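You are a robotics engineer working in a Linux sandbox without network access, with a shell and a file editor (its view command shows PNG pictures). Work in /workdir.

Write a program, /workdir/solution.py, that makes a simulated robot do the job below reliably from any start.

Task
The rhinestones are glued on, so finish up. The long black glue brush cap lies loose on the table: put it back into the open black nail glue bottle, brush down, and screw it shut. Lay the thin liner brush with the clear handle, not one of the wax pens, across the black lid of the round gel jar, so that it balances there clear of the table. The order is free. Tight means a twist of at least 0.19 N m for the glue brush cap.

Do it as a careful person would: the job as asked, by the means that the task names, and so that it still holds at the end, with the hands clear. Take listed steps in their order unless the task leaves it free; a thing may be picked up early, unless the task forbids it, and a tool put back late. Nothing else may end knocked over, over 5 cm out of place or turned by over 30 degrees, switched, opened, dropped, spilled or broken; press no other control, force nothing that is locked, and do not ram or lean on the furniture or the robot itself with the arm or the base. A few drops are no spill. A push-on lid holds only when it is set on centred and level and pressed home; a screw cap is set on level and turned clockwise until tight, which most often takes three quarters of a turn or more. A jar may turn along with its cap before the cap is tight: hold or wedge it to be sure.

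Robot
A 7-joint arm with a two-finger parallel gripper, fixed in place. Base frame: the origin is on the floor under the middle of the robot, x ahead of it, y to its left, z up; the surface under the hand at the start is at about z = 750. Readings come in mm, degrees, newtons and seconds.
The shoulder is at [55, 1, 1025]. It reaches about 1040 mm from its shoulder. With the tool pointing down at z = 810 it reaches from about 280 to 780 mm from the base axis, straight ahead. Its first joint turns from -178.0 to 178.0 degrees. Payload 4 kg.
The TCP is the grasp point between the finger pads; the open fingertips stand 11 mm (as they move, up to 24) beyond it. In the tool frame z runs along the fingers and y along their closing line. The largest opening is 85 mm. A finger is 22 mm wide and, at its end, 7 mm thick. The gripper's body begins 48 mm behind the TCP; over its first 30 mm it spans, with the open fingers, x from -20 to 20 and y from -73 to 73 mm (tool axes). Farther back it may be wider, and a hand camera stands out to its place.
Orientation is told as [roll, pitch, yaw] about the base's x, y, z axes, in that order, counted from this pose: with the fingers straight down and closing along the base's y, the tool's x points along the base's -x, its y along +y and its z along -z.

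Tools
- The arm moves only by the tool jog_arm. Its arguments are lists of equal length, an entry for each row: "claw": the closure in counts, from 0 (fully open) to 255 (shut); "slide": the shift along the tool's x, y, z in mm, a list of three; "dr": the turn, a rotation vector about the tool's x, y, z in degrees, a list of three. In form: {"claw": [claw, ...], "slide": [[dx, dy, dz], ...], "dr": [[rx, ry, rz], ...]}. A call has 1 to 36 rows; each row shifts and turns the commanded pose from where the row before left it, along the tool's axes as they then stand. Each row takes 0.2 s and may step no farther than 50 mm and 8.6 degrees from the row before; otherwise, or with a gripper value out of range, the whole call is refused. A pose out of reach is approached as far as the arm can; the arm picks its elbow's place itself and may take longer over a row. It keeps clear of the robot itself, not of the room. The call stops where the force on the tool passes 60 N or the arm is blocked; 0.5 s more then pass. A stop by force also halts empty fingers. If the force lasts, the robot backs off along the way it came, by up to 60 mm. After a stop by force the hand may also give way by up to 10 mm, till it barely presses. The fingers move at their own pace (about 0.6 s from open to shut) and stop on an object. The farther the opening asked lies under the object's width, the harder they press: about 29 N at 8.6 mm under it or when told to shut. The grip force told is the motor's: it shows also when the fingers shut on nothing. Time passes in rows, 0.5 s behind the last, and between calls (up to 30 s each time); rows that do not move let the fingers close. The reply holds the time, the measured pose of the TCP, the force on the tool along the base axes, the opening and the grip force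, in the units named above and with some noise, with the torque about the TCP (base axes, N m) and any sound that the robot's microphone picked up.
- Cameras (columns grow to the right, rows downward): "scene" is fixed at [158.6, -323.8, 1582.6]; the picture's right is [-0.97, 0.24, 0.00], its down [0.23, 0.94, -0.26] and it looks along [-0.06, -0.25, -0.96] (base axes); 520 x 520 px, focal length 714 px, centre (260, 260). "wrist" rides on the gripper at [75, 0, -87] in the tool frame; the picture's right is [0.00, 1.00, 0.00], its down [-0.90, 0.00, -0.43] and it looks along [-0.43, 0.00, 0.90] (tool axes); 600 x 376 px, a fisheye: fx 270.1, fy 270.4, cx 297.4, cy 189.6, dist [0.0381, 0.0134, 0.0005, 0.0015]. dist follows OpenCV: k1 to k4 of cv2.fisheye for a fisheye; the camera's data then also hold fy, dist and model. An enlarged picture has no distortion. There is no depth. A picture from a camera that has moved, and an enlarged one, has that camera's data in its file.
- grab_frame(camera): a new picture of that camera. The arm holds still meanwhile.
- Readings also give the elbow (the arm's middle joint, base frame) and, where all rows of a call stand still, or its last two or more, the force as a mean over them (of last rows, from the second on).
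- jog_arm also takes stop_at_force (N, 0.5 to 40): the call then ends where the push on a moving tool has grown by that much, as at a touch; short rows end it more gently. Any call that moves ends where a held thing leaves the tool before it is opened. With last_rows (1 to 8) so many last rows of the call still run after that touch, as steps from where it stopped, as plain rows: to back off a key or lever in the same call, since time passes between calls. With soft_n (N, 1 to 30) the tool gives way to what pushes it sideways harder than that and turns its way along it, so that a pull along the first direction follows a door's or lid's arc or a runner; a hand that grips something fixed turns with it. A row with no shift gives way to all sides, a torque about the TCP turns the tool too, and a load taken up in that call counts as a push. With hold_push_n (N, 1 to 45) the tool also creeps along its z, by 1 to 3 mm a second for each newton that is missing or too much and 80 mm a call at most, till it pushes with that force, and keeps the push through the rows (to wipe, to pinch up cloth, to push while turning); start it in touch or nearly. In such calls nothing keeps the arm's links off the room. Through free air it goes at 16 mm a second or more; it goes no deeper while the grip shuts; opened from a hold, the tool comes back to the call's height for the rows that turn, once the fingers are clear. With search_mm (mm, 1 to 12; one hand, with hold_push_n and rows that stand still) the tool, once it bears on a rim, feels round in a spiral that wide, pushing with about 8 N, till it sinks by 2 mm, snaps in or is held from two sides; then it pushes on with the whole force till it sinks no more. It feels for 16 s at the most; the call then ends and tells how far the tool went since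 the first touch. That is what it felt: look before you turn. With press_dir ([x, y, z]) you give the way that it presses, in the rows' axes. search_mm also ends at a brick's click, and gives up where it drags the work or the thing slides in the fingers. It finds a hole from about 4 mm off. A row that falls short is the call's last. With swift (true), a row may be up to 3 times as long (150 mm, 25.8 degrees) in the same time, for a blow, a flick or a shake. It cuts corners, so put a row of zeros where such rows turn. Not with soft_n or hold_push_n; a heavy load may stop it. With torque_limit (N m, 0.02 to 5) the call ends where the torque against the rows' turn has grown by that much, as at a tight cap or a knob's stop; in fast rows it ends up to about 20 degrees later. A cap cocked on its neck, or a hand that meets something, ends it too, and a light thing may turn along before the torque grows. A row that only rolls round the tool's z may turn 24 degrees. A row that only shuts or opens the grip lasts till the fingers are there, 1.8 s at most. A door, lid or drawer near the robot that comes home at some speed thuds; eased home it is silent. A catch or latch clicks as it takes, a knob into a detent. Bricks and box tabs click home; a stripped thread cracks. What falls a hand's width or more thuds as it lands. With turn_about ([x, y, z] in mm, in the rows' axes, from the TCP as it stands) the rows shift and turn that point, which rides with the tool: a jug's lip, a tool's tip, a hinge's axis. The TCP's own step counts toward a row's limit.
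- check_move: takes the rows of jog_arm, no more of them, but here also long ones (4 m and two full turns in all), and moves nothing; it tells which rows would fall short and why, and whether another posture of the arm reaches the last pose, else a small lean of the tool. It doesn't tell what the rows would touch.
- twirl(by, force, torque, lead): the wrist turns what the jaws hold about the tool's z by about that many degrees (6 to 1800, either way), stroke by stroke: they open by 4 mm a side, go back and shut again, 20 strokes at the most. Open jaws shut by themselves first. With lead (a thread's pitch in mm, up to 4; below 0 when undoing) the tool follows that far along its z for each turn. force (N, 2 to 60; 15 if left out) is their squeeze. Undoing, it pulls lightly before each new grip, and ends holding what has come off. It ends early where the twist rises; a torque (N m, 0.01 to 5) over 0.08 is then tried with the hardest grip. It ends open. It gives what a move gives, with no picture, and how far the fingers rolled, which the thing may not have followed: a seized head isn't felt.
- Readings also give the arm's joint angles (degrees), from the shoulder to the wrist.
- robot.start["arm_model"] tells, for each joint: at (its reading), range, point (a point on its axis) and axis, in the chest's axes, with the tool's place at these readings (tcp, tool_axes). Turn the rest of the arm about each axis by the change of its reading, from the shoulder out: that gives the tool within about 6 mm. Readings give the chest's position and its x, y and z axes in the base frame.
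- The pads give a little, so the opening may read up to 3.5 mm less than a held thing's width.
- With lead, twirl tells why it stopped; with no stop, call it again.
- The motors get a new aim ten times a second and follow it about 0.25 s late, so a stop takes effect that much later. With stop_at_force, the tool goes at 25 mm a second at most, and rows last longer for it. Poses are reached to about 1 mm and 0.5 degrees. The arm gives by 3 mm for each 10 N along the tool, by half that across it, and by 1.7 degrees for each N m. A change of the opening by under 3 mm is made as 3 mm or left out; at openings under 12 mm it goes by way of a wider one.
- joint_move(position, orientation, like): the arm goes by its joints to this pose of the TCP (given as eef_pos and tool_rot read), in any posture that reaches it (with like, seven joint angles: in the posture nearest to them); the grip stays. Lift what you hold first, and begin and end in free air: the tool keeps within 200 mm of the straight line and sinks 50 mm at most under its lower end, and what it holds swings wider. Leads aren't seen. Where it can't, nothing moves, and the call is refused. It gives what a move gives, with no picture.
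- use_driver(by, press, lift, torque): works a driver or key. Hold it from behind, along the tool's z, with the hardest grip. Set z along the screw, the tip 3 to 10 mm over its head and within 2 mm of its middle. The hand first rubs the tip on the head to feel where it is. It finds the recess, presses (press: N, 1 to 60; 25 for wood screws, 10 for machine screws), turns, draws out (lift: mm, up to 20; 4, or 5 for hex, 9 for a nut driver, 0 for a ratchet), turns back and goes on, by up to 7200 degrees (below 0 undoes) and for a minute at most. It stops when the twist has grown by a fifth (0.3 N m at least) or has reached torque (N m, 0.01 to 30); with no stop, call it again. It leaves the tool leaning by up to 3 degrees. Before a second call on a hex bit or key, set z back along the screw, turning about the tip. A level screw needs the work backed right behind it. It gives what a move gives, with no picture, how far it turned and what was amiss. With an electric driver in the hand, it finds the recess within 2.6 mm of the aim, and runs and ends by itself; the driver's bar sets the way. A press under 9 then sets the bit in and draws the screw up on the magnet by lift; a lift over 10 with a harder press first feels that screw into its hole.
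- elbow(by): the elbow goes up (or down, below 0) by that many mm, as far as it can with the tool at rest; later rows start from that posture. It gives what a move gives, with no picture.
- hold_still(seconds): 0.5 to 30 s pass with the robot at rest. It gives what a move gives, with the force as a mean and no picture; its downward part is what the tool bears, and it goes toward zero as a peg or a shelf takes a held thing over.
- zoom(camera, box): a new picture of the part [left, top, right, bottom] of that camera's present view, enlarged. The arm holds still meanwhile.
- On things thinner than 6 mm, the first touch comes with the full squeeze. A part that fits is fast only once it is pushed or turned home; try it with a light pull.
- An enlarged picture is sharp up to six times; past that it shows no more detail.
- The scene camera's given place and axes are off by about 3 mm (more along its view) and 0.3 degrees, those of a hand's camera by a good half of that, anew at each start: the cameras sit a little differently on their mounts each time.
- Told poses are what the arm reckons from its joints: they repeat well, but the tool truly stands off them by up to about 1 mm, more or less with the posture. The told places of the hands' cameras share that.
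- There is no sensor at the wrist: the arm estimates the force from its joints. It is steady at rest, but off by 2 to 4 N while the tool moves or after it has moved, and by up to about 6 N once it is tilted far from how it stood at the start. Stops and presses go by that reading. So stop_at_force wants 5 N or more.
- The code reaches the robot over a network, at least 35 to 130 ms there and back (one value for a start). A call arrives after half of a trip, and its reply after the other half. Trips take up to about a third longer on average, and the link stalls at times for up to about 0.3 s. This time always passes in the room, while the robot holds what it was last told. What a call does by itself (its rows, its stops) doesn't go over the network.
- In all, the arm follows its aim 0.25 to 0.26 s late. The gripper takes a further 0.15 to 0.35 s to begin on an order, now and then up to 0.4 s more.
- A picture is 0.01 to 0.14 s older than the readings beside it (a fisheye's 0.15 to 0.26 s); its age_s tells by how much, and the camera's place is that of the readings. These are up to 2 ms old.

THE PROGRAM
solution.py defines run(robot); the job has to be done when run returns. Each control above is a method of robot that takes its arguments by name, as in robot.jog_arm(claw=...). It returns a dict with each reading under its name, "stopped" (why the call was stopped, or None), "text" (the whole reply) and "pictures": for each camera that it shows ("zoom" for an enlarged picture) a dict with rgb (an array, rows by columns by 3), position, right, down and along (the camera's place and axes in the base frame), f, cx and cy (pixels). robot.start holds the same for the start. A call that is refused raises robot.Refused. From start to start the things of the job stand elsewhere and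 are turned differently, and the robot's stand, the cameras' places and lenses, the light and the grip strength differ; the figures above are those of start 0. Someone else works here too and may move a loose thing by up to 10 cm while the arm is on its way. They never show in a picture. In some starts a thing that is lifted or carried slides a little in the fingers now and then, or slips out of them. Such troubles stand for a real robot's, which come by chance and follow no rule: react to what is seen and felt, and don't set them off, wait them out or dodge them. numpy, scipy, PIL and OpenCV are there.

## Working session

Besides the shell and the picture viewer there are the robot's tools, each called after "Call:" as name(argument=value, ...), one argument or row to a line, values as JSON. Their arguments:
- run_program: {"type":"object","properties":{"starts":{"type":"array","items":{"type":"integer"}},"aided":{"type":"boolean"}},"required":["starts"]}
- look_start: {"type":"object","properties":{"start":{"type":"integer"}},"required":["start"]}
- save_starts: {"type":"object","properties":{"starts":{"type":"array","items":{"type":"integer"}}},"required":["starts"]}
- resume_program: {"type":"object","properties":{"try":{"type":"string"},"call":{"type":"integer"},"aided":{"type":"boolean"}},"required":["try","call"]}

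Start 0 reads:
time: 0.0
eef_pos: [-39.8, -458.3, 988.0]
tool_rot: [-0.1, 0.0, 0.0]
contact_force: [0.0, 0.0, 0.0]
wrist_torque: [0.0, 0.0, 0.0]
finger_gap: 85.1
gripper_force: 0.1
joint angles: [-102.1, 24.5, 0.5, 86.0, -0.2, 69.4, -77.3]
elbow: [18.1, -169.1, 1408.0]
chest position: [-0.1, 0.1, 1025.0]
chest axes: [[1.0, 0.0, 0.0], [0.0, 1.0, 0.0], [0.0, 0.0, 1.0]]
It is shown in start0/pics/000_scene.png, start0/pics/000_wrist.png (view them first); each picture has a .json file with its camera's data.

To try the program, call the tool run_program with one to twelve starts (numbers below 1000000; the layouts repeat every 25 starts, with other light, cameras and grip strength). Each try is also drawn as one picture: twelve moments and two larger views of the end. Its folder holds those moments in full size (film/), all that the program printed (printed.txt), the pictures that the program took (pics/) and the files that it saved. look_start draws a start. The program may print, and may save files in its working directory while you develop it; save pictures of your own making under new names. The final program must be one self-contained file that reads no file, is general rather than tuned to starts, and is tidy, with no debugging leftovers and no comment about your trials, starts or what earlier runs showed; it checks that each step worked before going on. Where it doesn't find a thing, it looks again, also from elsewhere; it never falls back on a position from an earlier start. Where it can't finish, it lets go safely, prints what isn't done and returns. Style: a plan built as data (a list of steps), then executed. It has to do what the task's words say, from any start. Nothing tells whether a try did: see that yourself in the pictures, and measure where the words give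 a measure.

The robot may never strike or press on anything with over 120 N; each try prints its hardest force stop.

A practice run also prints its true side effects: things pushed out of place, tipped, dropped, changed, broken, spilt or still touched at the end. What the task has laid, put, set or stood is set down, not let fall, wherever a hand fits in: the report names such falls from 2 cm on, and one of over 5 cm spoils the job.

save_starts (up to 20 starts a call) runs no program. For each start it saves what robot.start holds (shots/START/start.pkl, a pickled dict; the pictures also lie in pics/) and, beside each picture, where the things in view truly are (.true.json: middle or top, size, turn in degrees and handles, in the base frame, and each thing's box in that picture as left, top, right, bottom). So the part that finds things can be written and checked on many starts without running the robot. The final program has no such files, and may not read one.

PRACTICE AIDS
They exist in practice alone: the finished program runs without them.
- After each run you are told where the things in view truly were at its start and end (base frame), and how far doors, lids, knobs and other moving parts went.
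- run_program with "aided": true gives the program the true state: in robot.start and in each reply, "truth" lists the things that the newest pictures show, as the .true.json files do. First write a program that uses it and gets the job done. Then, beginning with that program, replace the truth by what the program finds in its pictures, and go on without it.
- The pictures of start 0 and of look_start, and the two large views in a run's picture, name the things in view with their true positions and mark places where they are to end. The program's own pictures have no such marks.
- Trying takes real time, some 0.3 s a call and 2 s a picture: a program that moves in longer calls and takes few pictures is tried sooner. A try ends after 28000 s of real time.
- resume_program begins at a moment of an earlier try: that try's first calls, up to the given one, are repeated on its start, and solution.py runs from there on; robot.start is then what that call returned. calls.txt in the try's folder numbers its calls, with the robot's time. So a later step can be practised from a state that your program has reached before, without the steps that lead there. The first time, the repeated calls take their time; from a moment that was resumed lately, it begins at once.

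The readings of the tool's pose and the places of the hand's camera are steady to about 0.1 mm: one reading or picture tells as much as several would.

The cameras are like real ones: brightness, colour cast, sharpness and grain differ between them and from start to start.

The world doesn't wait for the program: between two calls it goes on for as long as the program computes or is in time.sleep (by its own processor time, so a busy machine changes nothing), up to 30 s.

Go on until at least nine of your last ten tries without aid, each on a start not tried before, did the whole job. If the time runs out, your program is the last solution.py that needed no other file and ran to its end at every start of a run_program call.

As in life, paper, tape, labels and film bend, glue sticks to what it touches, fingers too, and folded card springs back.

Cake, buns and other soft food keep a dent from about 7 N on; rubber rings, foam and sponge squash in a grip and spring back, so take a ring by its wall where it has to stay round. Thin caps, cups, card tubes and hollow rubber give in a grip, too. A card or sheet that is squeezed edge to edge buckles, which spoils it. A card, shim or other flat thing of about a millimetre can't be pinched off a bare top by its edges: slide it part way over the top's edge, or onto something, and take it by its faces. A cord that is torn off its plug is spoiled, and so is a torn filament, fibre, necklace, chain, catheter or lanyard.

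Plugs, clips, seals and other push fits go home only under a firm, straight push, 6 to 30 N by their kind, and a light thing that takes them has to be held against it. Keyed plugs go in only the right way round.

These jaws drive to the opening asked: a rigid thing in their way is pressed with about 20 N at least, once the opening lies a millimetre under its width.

```bash
cd /workdir; ls -laR . | head -50; cat start0/pics/*.json; nproc; free -g; python3 -c "import numpy, scipy, cv2, PIL; print(numpy.__version__, scipy.__version__, cv2.__version__, PIL.__version__)"; python3 --version; pip list 2>/dev/null
```

```text
.:
total 16
drwxr-xr-x  4 agent agent 4096 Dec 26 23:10 .
drwxr-xr-x 22 root  root  4096 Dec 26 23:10 ..
drwxr-xr-x  2 agent agent 4096 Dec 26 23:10 pics
drwxr-xr-x  3 agent agent 4096 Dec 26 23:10 start0

./pics:
total 8
drwxr-xr-x 2 agent agent 4096 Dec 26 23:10 .
drwxr-xr-x 4 agent agent 4096 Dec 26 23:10 ..

./start0:
total 12
drwxr-xr-x 3 agent agent 4096 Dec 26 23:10 .
drwxr-xr-x 4 agent agent 4096 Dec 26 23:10 ..
drwxr-xr-x 2 agent agent 4096 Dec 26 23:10 pics

./start0/pics:
total 780
drwxr-xr-x 2 agent agent   4096 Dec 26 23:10 .
drwxr-xr-x 3 agent agent   4096 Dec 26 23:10 ..
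-rw-r--r-- 1 agent agent    197 Jan  1  1970 000_scene.json
-rw-r--r-- 1 agent agent 424586 Jan  1  1970 000_scene.png
-rw-r--r-- 1 agent agent    272 Jan  1  1970 000_wrist.json
-rw-r--r-- 1 agent agent 353624 Jan  1  1970 000_wrist.png
{"position": [158.6, -323.8, 1582.6], "right": [-0.9705, 0.2412, 0.0], "down": [0.2327, 0.9364, -0.2625], "along": [-0.0633, -0.2548, -0.9649], "f": 714.3, "cx": 260.0, "cy": 260.0, "age_s": 0.028}{"position": [-115.8, -458.6, 1075.0], "right": [-0.0001, 1.0, -0.0008], "down": [0.9028, 0.0004, 0.4301], "along": [0.4301, -0.0006, -0.9028], "f": 270.1, "cx": 297.4, "cy": 189.6, "fy": 270.4, "dist": [0.0381, 0.0134, 0.0005, 0.0015], "model": "fisheye", "age_s": 0.221}2
               total        used        free      shared  buff/cache   available
Mem:               3           0           3           0           0           3
Swap:              0           0           0
2.3.5 1.16.1 4.12.0 12.3.0
Python 3.13.15
```

View /workdir/start0/pics/000_scene.png

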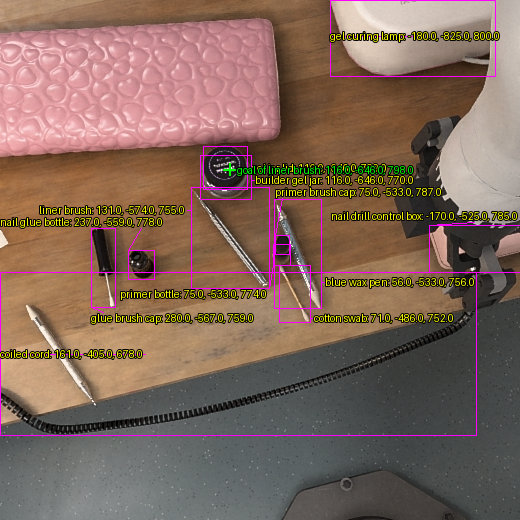

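View /workdir/start0/pics/000_wrist.png

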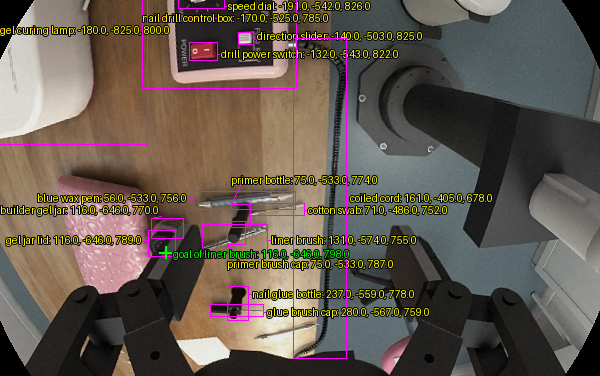

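Call:
save_starts(
  starts=[0,1,2,3,4,5,6,7,8,9,10,11,12,13,14,15,16,17,18,19],
)

```text
shots/0: start.pkl, pics/000_scene.true.json, pics/000_wrist.true.json
shots/1: start.pkl, pics/000_scene.true.json, pics/000_wrist.true.json
shots/2: start.pkl, pics/000_scene.true.json, pics/000_wrist.true.json
shots/3: start.pkl, pics/000_scene.true.json, pics/000_wrist.true.json
shots/4: start.pkl, pics/000_scene.true.json, pics/000_wrist.true.json
shots/5: start.pkl, pics/000_scene.true.json, pics/000_wrist.true.json
shots/6: start.pkl, pics/000_scene.true.json, pics/000_wrist.true.json
shots/7: start.pkl, pics/000_scene.true.json, pics/000_wrist.true.json
shots/8: start.pkl, pics/000_scene.true.json, pics/000_wrist.true.json
shots/9: start.pkl, pics/000_scene.true.json, pics/000_wrist.true.json
shots/10: start.pkl, pics/000_scene.true.json, pics/000_wrist.true.json
shots/11: start.pkl, pics/000_scene.true.json, pics/000_wrist.true.json
shots/12: start.pkl, pics/000_scene.true.json, pics/000_wrist.true.json
shots/13: start.pkl, pics/000_scene.true.json, pics/000_wrist.true.json
shots/14: start.pkl, pics/000_scene.true.json, pics/000_wrist.true.json
shots/15: start.pkl, pics/000_scene.true.json, pics/000_wrist.true.json
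shots/16: start.pkl, pics/000_scene.true.json, pics/000_wrist.true.json
shots/17: start.pkl, pics/000_scene.true.json, pics/000_wrist.true.json
shots/18: start.pkl, pics/000_scene.true.json, pics/000_wrist.true.json
shots/19: start.pkl, pics/000_scene.true.json, pics/000_wrist.true.json
```

Call:
look_start(
  start=1,
)

```text
time: 0.0
eef_pos: [446.1, -111.7, 1037.2]
tool_rot: [0.0, 0.0, 0.0]
contact_force: [0.0, 0.0, 0.0]
wrist_torque: [0.0, 0.0, 0.0]
finger_gap: 85.2
gripper_force: 0.0
joint angles: [11.9, 15.0, 36.7, 93.3, -9.2, 74.7, -153.7]
elbow: [171.0, 16.9, 1430.0]
chest position: [0.2, 0.0, 1025.0]
chest axes: [[1.0, -0.0002, 0.0], [0.0002, 1.0, 0.0], [0.0, 0.0, 1.0]]
pictures: runs/002_start1/pics/000_scene.png, runs/002_start1/pics/000_wrist.png
```

```bash
cd /workdir; ls shots/0 shots/0/pics; python3 -m json.tool shots/0/pics/000_scene.true.json | tr -d ' \n' | sed 's/},{/},\n{/g'; echo; python3 -m json.tool shots/0/pics/000_wrist.true.json | tr -d ' \n' | sed 's/},{/},\n{/g'; python3 -c "
import pickle
d=pickle.load(open('shots/0/start.pkl','rb'))
for k,v in d.items():
    if k=='pictures':
        for c,p in v.items(): print(c,{a:(b if a!='rgb' else b.shape) for a,b in p.items()})
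    else: print(k,repr(v))
"
```

```text
shots/0:
pics
start.pkl

shots/0/pics:
000_scene.json
000_scene.png
000_scene.true.json
000_wrist.json
000_wrist.png
000_wrist.true.json
{"time_s":0.0,"things":[{"name":"nailgluebottle","centre":[237.0,-559.0,778.0],"size":[27.0,27.0,57.0],"yaw":-118.0,"tilt":0,"foot_top_z":[750.0,807.0],"box":[128,250,154,279]},
{"name":"linerbrush","centre":[131.0,-574.0,755.0],"size":[154.0,9.0,9.0],"yaw":-67.0,"tilt":0,"foot_top_z":[750.0,759.0],"box":[191,187,269,288]},
{"name":"geljarlid","centre":[116.0,-646.0,789.0],"size":[51.0,51.0,13.0],"yaw":0.0,"tilt":0,"foot_top_z":[782.0,795.0],"box":[203,146,247,189]},
{"name":"directionslider","centre":[-140.0,-503.0,825.0],"handles":[[-140.0,-503.0,826.0]],"moves":"slides","axis":[1.0,0.0,0.0],"now":0.0,"shut_open":[0.0,14.0]},
{"name":"drillpowerswitch","centre":[-132.0,-543.0,822.0],"handles":[[-132.0,-544.0,826.0]],"moves":"turns","axis":[-1.0,0.0,0.0],"pivot":[-132.0,-543.0,821.0],"now":-13.0,"shut_open":[-13.0,13.0]},
{"name":"primerbrushcap","centre":[75.0,-533.0,787.0],"size":[16.0,16.0,62.0],"yaw":8.0,"tilt":0,"foot_top_z":[756.0,818.0],"box":[275,235,289,254]},
{"name":"speeddial","centre":[-191.0,-542.0,826.0],"handles":[[-191.0,-542.0,827.0]],"moves":"turns","axis":[0.0,0.0,-1.0],"pivot":[-191.0,-542.0,820.0],"now":0.0,"shut_open":[0.0,270.0]},
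{"name":"naildrillcontrolbox","centre":[-170.0,-525.0,785.0],"size":[135.0,115.0,70.0],"yaw":0.0,"tilt":0,"foot_top_z":[750.0,820.0],"box":[429,225,520,272]},
{"name":"primerbottle","centre":[75.0,-533.0,774.0],"size":[20.0,20.0,49.0],"yaw":8.0,"tilt":0,"foot_top_z":[750.0,799.0],"box":[273,244,290,265]},
{"name":"bluewaxpen","centre":[56.0,-533.0,756.0],"size":[145.0,12.0,12.0],"yaw":97.0,"tilt":0,"foot_top_z":[750.0,762.0],"box":[274,199,321,308]},
{"name":"cottonswab","centre":[71.0,-486.0,752.0],"size":[74.0,5.0,5.0],"yaw":102.0,"tilt":0,"foot_top_z":[750.0,755.0],"box":[279,265,310,322]},
{"name":"buildergeljar","centre":[116.0,-646.0,770.0],"size":[61.0,58.0,40.0],"yaw":0.0,"tilt":0,"foot_top_z":[750.0,790.0],"box":[200,155,251,199]},
{"name":"coiledcord","centre":[161.0,-405.0,678.0],"corners":[[478.0,-465.0,766.0],[-120.0,-411.0,755.0],[-140.0,-457.0,766.0],[478.0,-465.0,766.0]],"top_z":766.0,"box":[0,272,476,435]},
{"name":"gluebrushcap","centre":[280.0,-567.0,759.0],"size":[18.0,18.0,95.0],"yaw":0.0,"tilt":90,"foot_top_z":[750.0,768.0],"box":[91,228,115,307]},
{"name":"gelcuringlamp","centre":[-180.0,-825.0,800.0],"size":[210.0,190.0,100.0],"yaw":0.0,"tilt":0,"foot_top_z":[750.0,850.0],"box":[330,0,495,76]}]}
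{"time_s":0.0,"things":[{"name":"nailgluebottle","centre":[237.0,-559.0,778.0],"size":[27.0,27.0,57.0],"yaw":-118.0,"tilt":0,"foot_top_z":[750.0,807.0],"box":[227,286,248,320]},
{"name":"linerbrush","centre":[131.0,-574.0,755.0],"size":[154.0,9.0,9.0],"yaw":-67.0,"tilt":0,"foot_top_z":[750.0,759.0],"box":[202,224,267,253]},
{"name":"geljarlid","centre":[116.0,-646.0,789.0],"size":[51.0,51.0,13.0],"yaw":0.0,"tilt":0,"foot_top_z":[782.0,795.0],"box":[148,230,175,256]},
{"name":"directionslider","centre":[-140.0,-503.0,825.0],"handles":[[-140.0,-503.0,826.0]],"moves":"slides","axis":[1.0,0.0,0.0],"now":0.0,"shut_open":[0.0,14.0],"box":[238,32,253,44]},
{"name":"drillpowerswitch","centre":[-132.0,-543.0,822.0],"handles":[[-132.0,-544.0,826.0]],"moves":"turns","axis":[-1.0,0.0,0.0],"pivot":[-132.0,-543.0,821.0],"now":-13.0,"shut_open":[-13.0,13.0],"box":[189,42,217,60]},
{"name":"primerbrushcap","centre":[75.0,-533.0,787.0],"size":[16.0,16.0,62.0],"yaw":8.0,"tilt":0,"foot_top_z":[756.0,818.0],"box":[227,221,245,244]},
{"name":"speeddial","centre":[-191.0,-542.0,826.0],"handles":[[-191.0,-542.0,827.0]],"moves":"turns","axis":[0.0,0.0,-1.0],"pivot":[-191.0,-542.0,820.0],"now":0.0,"shut_open":[0.0,270.0],"box":[178,-36,224,8]},
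{"name":"naildrillcontrolbox","centre":[-170.0,-525.0,785.0],"size":[135.0,115.0,70.0],"yaw":0.0,"tilt":0,"foot_top_z":[750.0,820.0],"box":[142,-61,296,88]},
{"name":"primerbottle","centre":[75.0,-533.0,774.0],"size":[20.0,20.0,49.0],"yaw":8.0,"tilt":0,"foot_top_z":[750.0,799.0],"box":[231,204,250,227]},
{"name":"bluewaxpen","centre":[56.0,-533.0,756.0],"size":[145.0,12.0,12.0],"yaw":97.0,"tilt":0,"foot_top_z":[750.0,762.0],"box":[193,191,295,209]},
{"name":"cottonswab","centre":[71.0,-486.0,752.0],"size":[74.0,5.0,5.0],"yaw":102.0,"tilt":0,"foot_top_z":[750.0,755.0],"box":[250,203,304,215]},
{"name":"buildergeljar","centre":[116.0,-646.0,770.0],"size":[61.0,58.0,40.0],"yaw":0.0,"tilt":0,"foot_top_z":[750.0,790.0],"box":[151,218,183,238]},
{"name":"coiledcord","centre":[161.0,-405.0,678.0],"corners":[[478.0,-465.0,766.0],[-120.0,-411.0,755.0],[-140.0,-457.0,766.0],[478.0,-465.0,766.0]],"top_z":766.0,"box":[293,38,346,358]},
{"name":"gluebrushcap","centre":[280.0,-567.0,759.0],"size":[18.0,18.0,95.0],"yaw":0.0,"tilt":90,"foot_top_z":[750.0,768.0],"box":[210,304,263,316]},
{"name":"gelcuringlamp","centre":[-180.0,-825.0,800.0],"size":[210.0,190.0,100.0],"yaw":0.0,"tilt":0,"foot_top_z":[750.0,850.0],"box":[-31,-97,147,144]}]}stopped None
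text 'time: 0.0\neef_pos: [-39.8, -458.3, 988.0]\ntool_rot: [-0.1, 0.0, 0.0]\ncontact_force: [0.0, 0.0, 0.0]\nwrist_torque: [0.0, 0.0, 0.0]\nfinger_gap: 85.1\ngripper_force: 0.1\njoint angles: [-102.1, 24.5, 0.5, 86.0, -0.2, 69.4, -77.3]\nelbow: [18.1, -169.1, 1408.0]\nchest position: [-0.1, 0.1, 1025.0]\nchest axes: [[1.0, 0.0, 0.0], [0.0, 1.0, 0.0], [0.0, 0.0, 1.0]]'
time 0.0
eef_pos [-39.8, -458.3, 988.0]
tool_rot [-0.1, 0.0, 0.0]
contact_force [0.0, 0.0, 0.0]
wrist_torque [0.0, 0.0, 0.0]
finger_gap 85.1
gripper_force 0.1
joint angles [-102.1, 24.5, 0.5, 86.0, -0.2, 69.4, -77.3]
elbow [18.1, -169.1, 1408.0]
chest position [-0.1, 0.1, 1025.0]
chest axes [[1.0, 0.0, 0.0], [0.0, 1.0, 0.0], [0.0, 0.0, 1.0]]
scene {'position': array([ 158.6, -323.8, 1582.6]), 'right': array([-0.9705,  0.2412,  0.    ]), 'down': array([ 0.2327,  0.9364, -0.2625]), 'along': array([-0.0633, -0.2548, -0.9649]), 'f': 714.3, 'cx': 260.0, 'cy': 260.0, 'age_s': 0.028, 'rgb': (520, 520, 3)}
wrist {'position': array([-115.8, -458.6, 1075. ]), 'right': array([-1.e-04,  1.e+00, -8.e-04]), 'down': array([9.028e-01, 4.000e-04, 4.301e-01]), 'along': array([ 4.301e-01, -6.000e-04, -9.028e-01]), 'f': 270.1, 'cx': 297.4, 'cy': 189.6, 'fy': 270.4, 'dist': array([0.0381, 0.0134, 0.0005, 0.0015]), 'model': 'fisheye', 'age_s': 0.221, 'rgb': (376, 600, 3)}
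arm_model {'at': [-102.11, 24.48, 0.52, 86.03, -0.22, 69.44, -77.32], 'range': [[-175.0, 175.0], [-126.0, 126.0], [-175.0, 175.0], [2.0, 145.0], [-175.0, 175.0], [-117.0, 117.0], [-175.0, 175.0]], 'point': [[60.0, 0.0, -128.4], [54.7, 1.1, 0.0], [30.2, -82.8, 191.5], [18.2, -169.4, 382.9], [-18.4, -361.2, 309.9], [-40.0, -458.1, 272.7], [-39.9, -458.3, 105.3]], 'axis': [[0.0, 0.0, 1.0], [0.9777, -0.2098, 0.0], [0.0869, 0.4051, -0.9101], [0.976, -0.2178, -0.0037], [0.2053, 0.9138, 0.3504], [0.9757, -0.2191, -0.0002], [0.0004, 0.0009, 1.0]], 'slides': [False, False, False, False, False, False, False], 'tcp': [-39.9, -458.4, -36.8], 'tool_axes': [[-1.0, -0.0003, 0.0004], [-0.0003, 1.0, -0.0009], [-0.0004, -0.0009, -1.0]]}
```

View /workdir/runs/002_start1/pics/000_scene.png

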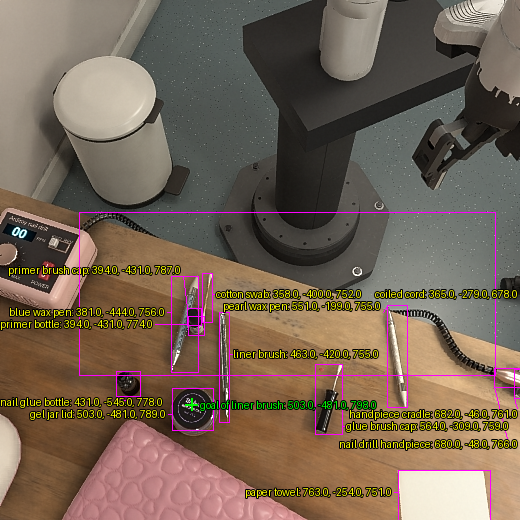

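Call:
save_starts(
  starts=[20,21,22,23,24,25,26,27,28,29,30,31,32,33,34,35,36,37,38,39],
)

```text
shots/20: start.pkl, pics/000_scene.true.json, pics/000_wrist.true.json
shots/21: start.pkl, pics/000_scene.true.json, pics/000_wrist.true.json
shots/22: start.pkl, pics/000_scene.true.json, pics/000_wrist.true.json
shots/23: start.pkl, pics/000_scene.true.json, pics/000_wrist.true.json
shots/24: start.pkl, pics/000_scene.true.json, pics/000_wrist.true.json
shots/25: start.pkl, pics/000_scene.true.json, pics/000_wrist.true.json
shots/26: start.pkl, pics/000_scene.true.json, pics/000_wrist.true.json
shots/27: start.pkl, pics/000_scene.true.json, pics/000_wrist.true.json
shots/28: start.pkl, pics/000_scene.true.json, pics/000_wrist.true.json
shots/29: start.pkl, pics/000_scene.true.json, pics/000_wrist.true.json
shots/30: start.pkl, pics/000_scene.true.json, pics/000_wrist.true.json
shots/31: start.pkl, pics/000_scene.true.json, pics/000_wrist.true.json
shots/32: start.pkl, pics/000_scene.true.json, pics/000_wrist.true.json
shots/33: start.pkl, pics/000_scene.true.json, pics/000_wrist.true.json
shots/34: start.pkl, pics/000_scene.true.json, pics/000_wrist.true.json
shots/35: start.pkl, pics/000_scene.true.json, pics/000_wrist.true.json
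shots/36: start.pkl, pics/000_scene.true.json, pics/000_wrist.true.json
shots/37: start.pkl, pics/000_scene.true.json, pics/000_wrist.true.json
shots/38: start.pkl, pics/000_scene.true.json, pics/000_wrist.true.json
shots/39: start.pkl, pics/000_scene.true.json, pics/000_wrist.true.json
```

```bash
cd /workdir; mkdir -p dev; cat > dev/sheet.py <<'E'
import pickle, json, numpy as np, cv2
def load(i): return pickle.load(open(f'/workdir/shots/{i}/start.pkl','rb'))
def truth(i):
    d={}
    for c in ('scene','wrist'):
        for t in json.load(open(f'/workdir/shots/{i}/pics/000_{c}.true.json'))['things']:
            d.setdefault(t['name'],t)
    return d
if __name__=='__main__':
    for k in range(3):
        ims=[]
        for i in range(k*9,k*9+9):
            im=load(i)['pictures']['scene']['rgb'][...,::-1].copy()
            im=cv2.resize(im,(520,520))
            cv2.putText(im,str(i),(5,25),0,0.9,(0,255,255),2)
            ims.append(im)
        cv2.imwrite(f'dev/sheet{k}.png',np.vstack([np.hstack(ims[r*3:r*3+3]) for r in range(3)]))
    for i in range(40):
        s=load(i); t=truth(i); sc=s['pictures']['scene']
        print(i,s['eef_pos'],s['tool_rot'],'cam',sc['position'],sc['f'],sc['rgb'].shape, 'chest',s['chest position'])
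        for n in ('nail glue bottle','glue brush cap','liner brush','builder gel jar','gel jar lid','primer bottle'):
            x=t.get(n)
            print('    ',n,x and (x['centre'],x['size'],x['yaw'],x['tilt'],x['foot_top_z']))
E
python3 dev/sheet.py > dev/list.txt; head -180 dev/list.txt
```

```text
0 [-39.8, -458.3, 988.0] [-0.1, 0.0, 0.0] cam [ 158.6 -323.8 1582.6] 714.3 (520, 520, 3) chest [-0.1, 0.1, 1025.0]
     nail glue bottle ([237.0, -559.0, 778.0], [27.0, 27.0, 57.0], -118.0, 0, [750.0, 807.0])
     glue brush cap ([280.0, -567.0, 759.0], [18.0, 18.0, 95.0], 0.0, 90, [750.0, 768.0])
     liner brush ([131.0, -574.0, 755.0], [154.0, 9.0, 9.0], -67.0, 0, [750.0, 759.0])
     builder gel jar ([116.0, -646.0, 770.0], [61.0, 58.0, 40.0], 0.0, 0, [750.0, 790.0])
     gel jar lid ([116.0, -646.0, 789.0], [51.0, 51.0, 13.0], 0.0, 0, [782.0, 795.0])
     primer bottle ([75.0, -533.0, 774.0], [20.0, 20.0, 49.0], 8.0, 0, [750.0, 799.0])
1 [446.1, -111.7, 1037.2] [0.0, 0.0, 0.0] cam [ 670.8 -466.7 1598.6] 621.0 (520, 520, 3) chest [0.2, 0.0, 1025.0]
     nail glue bottle ([431.0, -545.0, 778.0], [27.0, 27.0, 57.0], -10.0, 0, [750.0, 807.0])
     glue brush cap ([564.0, -309.0, 759.0], [18.0, 18.0, 95.0], 45.0, 90, [750.0, 768.0])
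     liner brush ([463.0, -420.0, 755.0], [154.0, 9.0, 9.0], -22.0, 0, [750.0, 759.0])
     builder gel jar None
     gel jar lid ([503.0, -481.0, 789.0], [51.0, 51.0, 13.0], 45.0, 0, [782.0, 795.0])
     primer bottle ([394.0, -431.0, 774.0], [20.0, 20.0, 49.0], 53.0, 0, [750.0, 799.0])
2 [-72.4, -454.2, 1015.4] [0.0, 0.0, 0.0] cam [ 109.4 -326.8 1619.8] 631.1 (520, 520, 3) chest [-0.0, -0.1, 1024.8]
     nail glue bottle ([4.0, -585.0, 778.0], [27.0, 27.0, 57.0], 11.0, 0, [750.0, 807.0])
     glue brush cap ([180.0, -567.0, 759.0], [18.0, 18.0, 95.0], 0.0, 90, [750.0, 768.0])
     liner brush ([79.0, -499.0, 755.0], [154.0, 9.0, 9.0], 168.0, 0, [750.0, 759.0])
     builder gel jar ([16.0, -646.0, 770.0], [61.0, 58.0, 40.0], 0.0, 0, [750.0, 790.0])
     gel jar lid ([16.0, -646.0, 789.0], [51.0, 51.0, 13.0], 0.0, 0, [782.0, 795.0])
     primer bottle ([-25.0, -533.0, 774.0], [20.0, 20.0, 49.0], 8.0, 0, [750.0, 799.0])
3 [63.4, -454.9, 1066.2] [0.0, 0.0, 0.0] cam [ 235.7 -391.1 1612.4] 634.9 (520, 520, 3) chest [0.1, 0.1, 1024.7]
     nail glue bottle ([198.0, -598.0, 778.0], [27.0, 27.0, 57.0], 167.0, 0, [750.0, 807.0])
     glue brush cap ([230.0, -517.0, 759.0], [18.0, 18.0, 95.0], 0.0, 90, [750.0, 768.0])
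     liner brush ([81.0, -524.0, 755.0], [154.0, 9.0, 9.0], -67.0, 0, [750.0, 759.0])
     builder gel jar ([66.0, -596.0, 770.0], [61.0, 58.0, 40.0], 0.0, 0, [750.0, 790.0])
     gel jar lid ([66.0, -596.0, 789.0], [51.0, 51.0, 13.0], 0.0, 0, [782.0, 795.0])
     primer bottle ([25.0, -483.0, 774.0], [20.0, 20.0, 49.0], 8.0, 0, [750.0, 799.0])
4 [491.0, -233.2, 1016.6] [0.0, 0.0, 0.0] cam [ 213.1 -433.5 1621.6] 614.5 (520, 520, 3) chest [-0.1, -0.1, 1024.7]
     nail glue bottle ([327.0, -387.0, 778.0], [27.0, 27.0, 57.0], -45.0, 0, [750.0, 807.0])
     glue brush cap ([564.0, -239.0, 759.0], [18.0, 18.0, 95.0], 45.0, 90, [750.0, 768.0])
     liner brush ([463.0, -349.0, 755.0], [154.0, 9.0, 9.0], -22.0, 0, [750.0, 759.0])
     builder gel jar ([503.0, -410.0, 770.0], [61.0, 58.0, 40.0], 45.0, 0, [750.0, 790.0])
     gel jar lid ([503.0, -410.0, 789.0], [51.0, 51.0, 13.0], 45.0, 0, [782.0, 795.0])
     primer bottle ([394.0, -360.0, 774.0], [20.0, 20.0, 49.0], 53.0, 0, [750.0, 799.0])
5 [287.9, -359.3, 1030.5] [-0.1, -0.1, 0.0] cam [ 607.6  -97.6 1613.2] 714.3 (520, 520, 3) chest [0.1, -0.2, 1024.8]
     nail glue bottle ([656.0, -327.0, 778.0], [27.0, 27.0, 57.0], 91.0, 0, [750.0, 807.0])
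     glue brush cap None
     liner brush ([427.0, -471.0, 755.0], [154.0, 9.0, 9.0], 164.0, 0, [750.0, 759.0])
     builder gel jar ([574.0, -410.0, 770.0], [61.0, 58.0, 40.0], 45.0, 0, [750.0, 790.0])
     gel jar lid ([574.0, -410.0, 789.0], [51.0, 51.0, 13.0], 45.0, 0, [782.0, 795.0])
     primer bottle ([465.0, -360.0, 774.0], [20.0, 20.0, 49.0], 53.0, 0, [750.0, 799.0])
6 [543.5, -0.0, 1011.5] [0.0, 0.0, 0.0] cam [ 683.9 -328.7 1630.9] 714.3 (520, 520, 3) chest [-0.2, 0.1, 1024.7]
     nail glue bottle ([300.0, -462.0, 778.0], [27.0, 27.0, 57.0], 135.0, 0, [750.0, 807.0])
     glue brush cap ([493.0, -239.0, 759.0], [18.0, 18.0, 95.0], 45.0, 90, [750.0, 768.0])
     liner brush ([407.0, -294.0, 755.0], [154.0, 9.0, 9.0], -163.0, 0, [750.0, 759.0])
     builder gel jar None
     gel jar lid ([432.0, -410.0, 789.0], [51.0, 51.0, 13.0], 45.0, 0, [782.0, 795.0])
     primer bottle None
7 [-184.4, -327.7, 1057.7] [0.0, 0.0, 0.0] cam [  80.7 -544.4 1665.6] 520.9 (520, 520, 3) chest [-0.1, -0.0, 1024.7]
     nail glue bottle ([193.0, -632.0, 778.0], [27.0, 27.0, 57.0], -92.0, 0, [750.0, 807.0])
     glue brush cap None
     liner brush ([146.0, -597.0, 755.0], [154.0, 9.0, 9.0], 95.0, 0, [750.0, 759.0])
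     builder gel jar None
     gel jar lid ([66.0, -646.0, 789.0], [51.0, 51.0, 13.0], 0.0, 0, [782.0, 795.0])
     primer bottle ([25.0, -533.0, 774.0], [20.0, 20.0, 49.0], 8.0, 0, [750.0, 799.0])
8 [259.7, -379.6, 1048.8] [0.0, 0.0, 0.0] cam [  -6.2 -520.1 1625.7] 687.6 (520, 520, 3) chest [0.1, 0.0, 1024.8]
     nail glue bottle ([345.0, -650.0, 778.0], [27.0, 27.0, 57.0], -93.0, 0, [750.0, 807.0])
     glue brush cap ([280.0, -567.0, 759.0], [18.0, 18.0, 95.0], 0.0, 90, [750.0, 768.0])
     liner brush ([131.0, -574.0, 755.0], [154.0, 9.0, 9.0], -67.0, 0, [750.0, 759.0])
     builder gel jar ([116.0, -646.0, 770.0], [61.0, 58.0, 40.0], 0.0, 0, [750.0, 790.0])
     gel jar lid ([116.0, -646.0, 789.0], [51.0, 51.0, 13.0], 0.0, 0, [782.0, 795.0])
     primer bottle ([75.0, -533.0, 774.0], [20.0, 20.0, 49.0], 8.0, 0, [750.0, 799.0])
9 [465.7, -51.6, 1062.9] [-0.1, -0.1, 0.0] cam [ 381.2 -448.5 1718.4] 666.2 (520, 520, 3) chest [-0.2, -0.0, 1024.9]
     nail glue bottle ([414.0, -344.0, 778.0], [27.0, 27.0, 57.0], 55.0, 0, [750.0, 807.0])
     glue brush cap ([529.0, -274.0, 759.0], [18.0, 18.0, 95.0], 45.0, 90, [750.0, 768.0])
     liner brush ([383.0, -542.0, 755.0], [154.0, 9.0, 9.0], 32.0, 0, [750.0, 759.0])
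     builder gel jar None
     gel jar lid ([467.0, -446.0, 789.0], [51.0, 51.0, 13.0], 45.0, 0, [782.0, 795.0])
     primer bottle None
10 [-138.5, -445.7, 1002.0] [-0.1, 0.0, 0.0] cam [ 169.2 -418.  1677.7] 645.5 (520, 520, 3) chest [0.0, 0.0, 1024.9]
     nail glue bottle ([120.0, -501.0, 778.0], [27.0, 27.0, 57.0], -83.0, 0, [750.0, 807.0])
     glue brush cap None
     liner brush ([231.0, -599.0, 755.0], [154.0, 9.0, 9.0], 85.0, 0, [750.0, 759.0])
     builder gel jar ([116.0, -646.0, 770.0], [61.0, 58.0, 40.0], 0.0, 0, [750.0, 790.0])
     gel jar lid ([116.0, -646.0, 789.0], [51.0, 51.0, 13.0], 0.0, 0, [782.0, 795.0])
     primer bottle ([75.0, -533.0, 774.0], [20.0, 20.0, 49.0], 8.0, 0, [750.0, 799.0])
11 [66.7, -454.7, 1003.9] [0.1, -0.1, -0.1] cam [ 248.7 -261.8 1608.5] 658.2 (520, 520, 3) chest [0.1, -0.1, 1024.9]
     nail glue bottle ([290.0, -578.0, 778.0], [27.0, 27.0, 57.0], -19.0, 0, [750.0, 807.0])
     glue brush cap ([230.0, -567.0, 759.0], [18.0, 18.0, 95.0], 0.0, 90, [750.0, 768.0])
     liner brush ([125.0, -504.0, 755.0], [154.0, 9.0, 9.0], -4.0, 0, [750.0, 759.0])
     builder gel jar ([66.0, -646.0, 770.0], [61.0, 58.0, 40.0], 0.0, 0, [750.0, 790.0])
     gel jar lid ([66.0, -646.0, 789.0], [51.0, 51.0, 13.0], 0.0, 0, [782.0, 795.0])
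     primer bottle ([25.0, -533.0, 774.0], [20.0, 20.0, 49.0], 8.0, 0, [750.0, 799.0])
12 [-41.8, -373.7, 1074.4] [0.0, -0.1, 0.0] cam [ 170.7 -543.7 1618.1] 692.2 (520, 520, 3) chest [0.0, -0.0, 1024.8]
     nail glue bottle ([144.0, -532.0, 778.0], [27.0, 27.0, 57.0], 4.0, 0, [750.0, 807.0])
     glue brush cap ([180.0, -567.0, 759.0], [18.0, 18.0, 95.0], 0.0, 90, [750.0, 768.0])
     liner brush ([31.0, -574.0, 755.0], [154.0, 9.0, 9.0], -67.0, 0, [750.0, 759.0])
     builder gel jar ([16.0, -646.0, 770.0], [61.0, 58.0, 40.0], 0.0, 0, [750.0, 790.0])
     gel jar lid ([16.0, -646.0, 789.0], [51.0, 51.0, 13.0], 0.0, 0, [782.0, 795.0])
     primer bottle ([-25.0, -533.0, 774.0], [20.0, 20.0, 49.0], 8.0, 0, [750.0, 799.0])
13 [45.8, -448.3, 1001.3] [0.0, 0.0, 0.0] cam [ 180.  -399.7 1649.1] 695.8 (520, 520, 3) chest [0.1, -0.1, 1024.8]
     nail glue bottle ([341.0, -596.0, 778.0], [27.0, 27.0, 57.0], 35.0, 0, [750.0, 807.0])
     glue brush cap ([280.0, -517.0, 759.0], [18.0, 18.0, 95.0], 0.0, 90, [750.0, 768.0])
     liner brush ([131.0, -524.0, 755.0], [154.0, 9.0, 9.0], -67.0, 0, [750.0, 759.0])
     builder gel jar ([116.0, -596.0, 770.0], [61.0, 58.0, 40.0], 0.0, 0, [750.0, 790.0])
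     gel jar lid ([116.0, -596.0, 789.0], [51.0, 51.0, 13.0], 0.0, 0, [782.0, 795.0])
     primer bottle ([75.0, -483.0, 774.0], [20.0, 20.0, 49.0], 8.0, 0, [750.0, 799.0])
14 [125.5, -446.2, 1075.8] [0.0, 0.0, 0.0] cam [ 422.5 -582.2 1622.2] 674.5 (520, 520, 3) chest [0.1, 0.2, 1024.8]
     nail glue bottle ([193.0, -541.0, 778.0], [27.0, 27.0, 57.0], 166.0, 0, [750.0, 807.0])
     glue brush cap ([230.0, -617.0, 759.0], [18.0, 18.0, 95.0], 0.0, 90, [750.0, 768.0])
     liner brush ([253.0, -694.0, 755.0], [154.0, 9.0, 9.0], 5.0, 0, [750.0, 759.0])
     builder gel jar ([66.0, -696.0, 770.0], [61.0, 58.0, 40.0], 0.0, 0, [750.0, 790.0])
     gel jar lid ([66.0, -696.0, 789.0], [51.0, 51.0, 13.0], 0.0, 0, [782.0, 795.0])
     primer bottle ([25.0, -583.0, 774.0], [20.0, 20.0, 49.0], 8.0, 0, [750.0, 799.0])
15 [108.7, -405.7, 1091.6] [0.1, 0.0, -0.1] cam [ 376.3 -566.6 1629. ] 509.6 (520, 520, 3) chest [0.1, -0.3, 1024.8]
     nail glue bottle ([323.0, -400.0, 778.0], [27.0, 27.0, 57.0], 147.0, 0, [750.0, 807.0])
     glue brush cap None
     liner brush ([477.0, -288.0, 755.0], [154.0, 9.0, 9.0], -100.0, 0, [750.0, 759.0])
     builder gel jar None
     gel jar lid ([503.0, -410.0, 789.0], [51.0, 51.0, 13.0], 45.0, 0, [782.0, 795.0])
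     primer bottle ([394.0, -360.0, 774.0], [20.0, 20.0, 49.0], 53.0, 0, [750.0, 799.0])
16 [283.9, -342.6, 1061.4] [0.0, -0.2, -0.1] cam [  41.9 -617.8 1616.3] 625.1 (520, 520, 3) chest [-0.1, -0.1, 1024.7]
     nail glue bottle ([13.0, -596.0, 778.0], [27.0, 27.0, 57.0], 92.0, 0, [750.0, 807.0])
     glue brush cap ([280.0, -567.0, 759.0], [18.0, 18.0, 95.0], 0.0, 90, [750.0, 768.0])
     liner brush ([131.0, -574.0, 755.0], [154.0, 9.0, 9.0], -67.0, 0, [750.0, 759.0])
     builder gel jar None
     gel jar lid ([116.0, -646.0, 789.0], [51.0, 51.0, 13.0], 0.0, 0, [782.0, 795.0])
     primer bottle ([75.0, -533.0, 774.0], [20.0, 20.0, 49.0], 8.0, 0, [750.0, 799.0])
17 [220.6, -403.7, 1020.1] [0.0, 0.0, 0.0] cam [ 294.3 -549.2 1637.6] 619.7 (520, 520, 3) chest [0.1, 0.0, 1025.0]
     nail glue bottle ([367.0, -444.0, 778.0], [27.0, 27.0, 57.0], -4.0, 0, [750.0, 807.0])
     glue brush cap ([230.0, -517.0, 759.0], [18.0, 18.0, 95.0], 0.0, 90, [750.0, 768.0])
     liner brush ([81.0, -524.0, 755.0], [154.0, 9.0, 9.0], -67.0, 0, [750.0, 759.0])
     builder gel jar ([66.0, -596.0, 770.0], [61.0, 58.0, 40.0], 0.0, 0, [750.0, 790.0])
     gel jar lid ([66.0, -596.0, 789.0], [51.0, 51.0, 13.0], 0.0, 0, [782.0, 795.0])
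     primer bottle ([25.0, -483.0, 774.0], [20.0, 20.0, 49.0], 8.0, 0, [750.0, 799.0])
18 [367.8, -338.3, 1022.2] [-0.1, 0.0, 0.0] cam [ 553.7 -148.7 1638. ] 697.0 (520, 520, 3) chest [-0.0, -0.1, 1024.7]
     nail glue bottle ([602.0, -217.0, 778.0], [27.0, 27.0, 57.0], 114.0, 0, [750.0, 807.0])
     glue brush cap ([564.0, -239.0, 759.0], [18.0, 18.0, 95.0], 45.0, 90, [750.0, 768.0])
     liner brush ([375.0, -455.0, 755.0], [154.0, 9.0, 9.0], 127.0, 0, [750.0, 759.0])
     builder gel jar ([503.0, -410.0, 770.0], [61.0, 58.0, 40.0], 45.0, 0, [750.0, 790.0])
     gel jar lid ([503.0, -410.0, 789.0], [51.0, 51.0, 13.0], 45.0, 0, [782.0, 795.0])
     primer bottle ([394.0, -360.0, 774.0], [20.0, 20.0, 49.0], 53.0, 0, [750.0, 799.0])
19 [4.3, -459.9, 993.8] [0.0, 0.0, 0.0] cam [ 225.  -714.1 1581.9] 714.3 (520, 520, 3) chest [0.0, -0.3, 1024.9]
     nail glue bottle ([194.0, -645.0, 778.0], [27.0, 27.0, 57.0], -15.0, 0, [750.0, 807.0])
     glue brush cap ([180.0, -567.0, 759.0], [18.0, 18.0, 95.0], 0.0, 90, [750.0, 768.0])
     liner brush ([77.0, -580.0, 755.0], [154.0, 9.0, 9.0], -100.0, 0, [750.0, 759.0])
     builder gel jar ([16.0, -646.0, 770.0], [61.0, 58.0, 40.0], 0.0, 0, [750.0, 790.0])
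     gel jar lid ([16.0, -646.0, 789.0], [51.0, 51.0, 13.0], 0.0, 0, [782.0, 795.0])
     primer bottle ([-25.0, -533.0, 774.0], [20.0, 20.0, 49.0], 8.0, 0, [750.0, 799.0])
20 [207.4, -410.6, 1081.7] [0.0, 0.0, 0.0] cam [ -68.3 -509.6 1589.8] 643.6 (520, 520, 3) chest [0.0, -0.2, 1024.8]
     nail glue bottle ([422.0, -537.0, 778.0], [27.0, 27.0, 57.0], 139.0, 0, [750.0, 807.0])
     glue brush cap ([280.0, -567.0, 759.0], [18.0, 18.0, 95.0], 0.0, 90, [750.0, 768.0])
     liner brush ([219.0, -499.0, 755.0], [154.0, 9.0, 9.0], 179.0, 0, [750.0, 759.0])
     builder gel jar ([116.0, -646.0, 770.0], [61.0, 58.0, 40.0], 0.0, 0, [750.0, 790.0])
     gel jar lid ([116.0, -646.0, 789.0], [51.0, 51.0, 13.0], 0.0, 0, [782.0, 795.0])
     primer bottle ([75.0, -533.0, 774.0], [20.0, 20.0, 49.0], 8.0, 0, [750.0, 799.0])
21 [258.7, -380.4, 1087.5] [0.0, 0.0, 0.0] cam [-108.6 -620.4 1567.4] 655.0 (520, 520, 3) chest [0.1, -0.1, 1024.7]
     nail glue bottle ([189.0, -615.0, 778.0], [27.0, 27.0, 57.0], -89.0, 0, [750.0, 807.0])
     glue brush cap ([230.0, -567.0, 759.0], [18.0, 18.0, 95.0], 0.0, 90, [750.0, 768.0])
     liner brush ([81.0, -574.0, 755.0], [154.0, 9.0, 9.0], -67.0, 0, [750.0, 759.0])
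     builder gel jar None
     gel jar lid ([66.0, -646.0, 789.0], [51.0, 51.0, 13.0], 0.0, 0, [782.0, 795.0])
     primer bottle ([25.0, -533.0, 774.0], [20.0, 20.0, 49.0], 8.0, 0, [750.0, 799.0])
22 [130.5, -440.9, 1062.8] [-0.1, 0.0, 0.0] cam [ 240.8 -611.1 1617.8] 714.3 (520, 520, 3) chest [0.0, -0.0, 1024.9]
     nail glue bottle ([267.0, -583.0, 778.0], [27.0, 27.0, 57.0], -125.0, 0, [750.0, 807.0])
     glue brush cap ([180.0, -517.0, 759.0], [18.0, 18.0, 95.0], 0.0, 90, [750.0, 768.0])
     liner brush ([79.0, -488.0, 755.0], [154.0, 9.0, 9.0], 143.0, 0, [750.0, 759.0])
     builder gel jar ([16.0, -596.0, 770.0], [61.0, 58.0, 40.0], 0.0, 0, [750.0, 790.0])
     gel jar lid ([16.0, -596.0, 789.0], [51.0, 51.0, 13.0], 0.0, 0, [782.0, 795.0])
     primer bottle ([-25.0, -483.0, 774.0], [20.0, 20.0, 49.0], 8.0, 0, [750.0, 799.0])
23 [268.0, -373.5, 1070.1] [0.0, 0.0, 0.0] cam [ 585.7 -509.8 1627.7] 636.9 (520, 520, 3) chest [-0.0, -0.1, 1024.8]
     nail glue bottle ([571.0, -255.0, 778.0], [27.0, 27.0, 57.0], -136.0, 0, [750.0, 807.0])
     glue brush cap None
     liner brush ([435.0, -477.0, 755.0], [154.0, 9.0, 9.0], 129.0, 0, [750.0, 759.0])
     builder gel jar ([574.0, -410.0, 770.0], [61.0, 58.0, 40.0], 45.0, 0, [750.0, 790.0])
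     gel jar lid ([574.0, -410.0, 789.0], [51.0, 51.0, 13.0], 45.0, 0, [782.0, 795.0])
     primer bottle ([465.0, -360.0, 774.0], [20.0, 20.0, 49.0], 53.0, 0, [750.0, 799.0])
24 [212.0, -408.4, 1085.9] [-0.1, -0.1, 0.0] cam [-127.6 -799.5 1896.9] 714.3 (520, 520, 3) chest [-0.1, 0.0, 1024.9]
     nail glue bottle ([302.0, -609.0, 778.0], [27.0, 27.0, 57.0], -12.0, 0, [750.0, 807.0])
     glue brush cap ([230.0, -567.0, 759.0], [18.0, 18.0, 95.0], 0.0, 90, [750.0, 768.0])
     liner brush ([81.0, -574.0, 755.0], [154.0, 9.0, 9.0], -67.0, 0, [750.0, 759.0])
     builder gel jar ([66.0, -646.0, 770.0], [61.0, 58.0, 40.0], 0.0, 0, [750.0, 790.0])
     gel jar lid ([66.0, -646.0, 789.0], [51.0, 51.0, 13.0], 0.0, 0, [782.0, 795.0])
     primer bottle ([25.0, -533.0, 774.0], [20.0, 20.0, 49.0], 8.0, 0, [750.0, 799.0])
25 [316.8, -378.6, 1006.1] [0.0, 0.0, 0.0] cam [  18.5 -636.5 1587. ] 701.2 (520, 520, 3) chest [0.1, -0.0, 1024.9]
     nail glue bottle ([237.0, -559.0, 778.0], [27.0, 27.0, 57.0], -118.0, 0, [750.0, 807.0])
     glue brush cap ([280.0, -567.0, 759.0], [18.0, 18.0, 95.0], 0.0, 90, [750.0, 768.0])
     liner brush ([131.0, -574.0, 755.0], [154.0, 9.0, 9.0], -67.0, 0, [750.0, 759.0])
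     builder gel jar ([116.0, -646.0, 770.0], [61.0, 58.0, 40.0], 0.0, 0, [750.0, 790.0])
```

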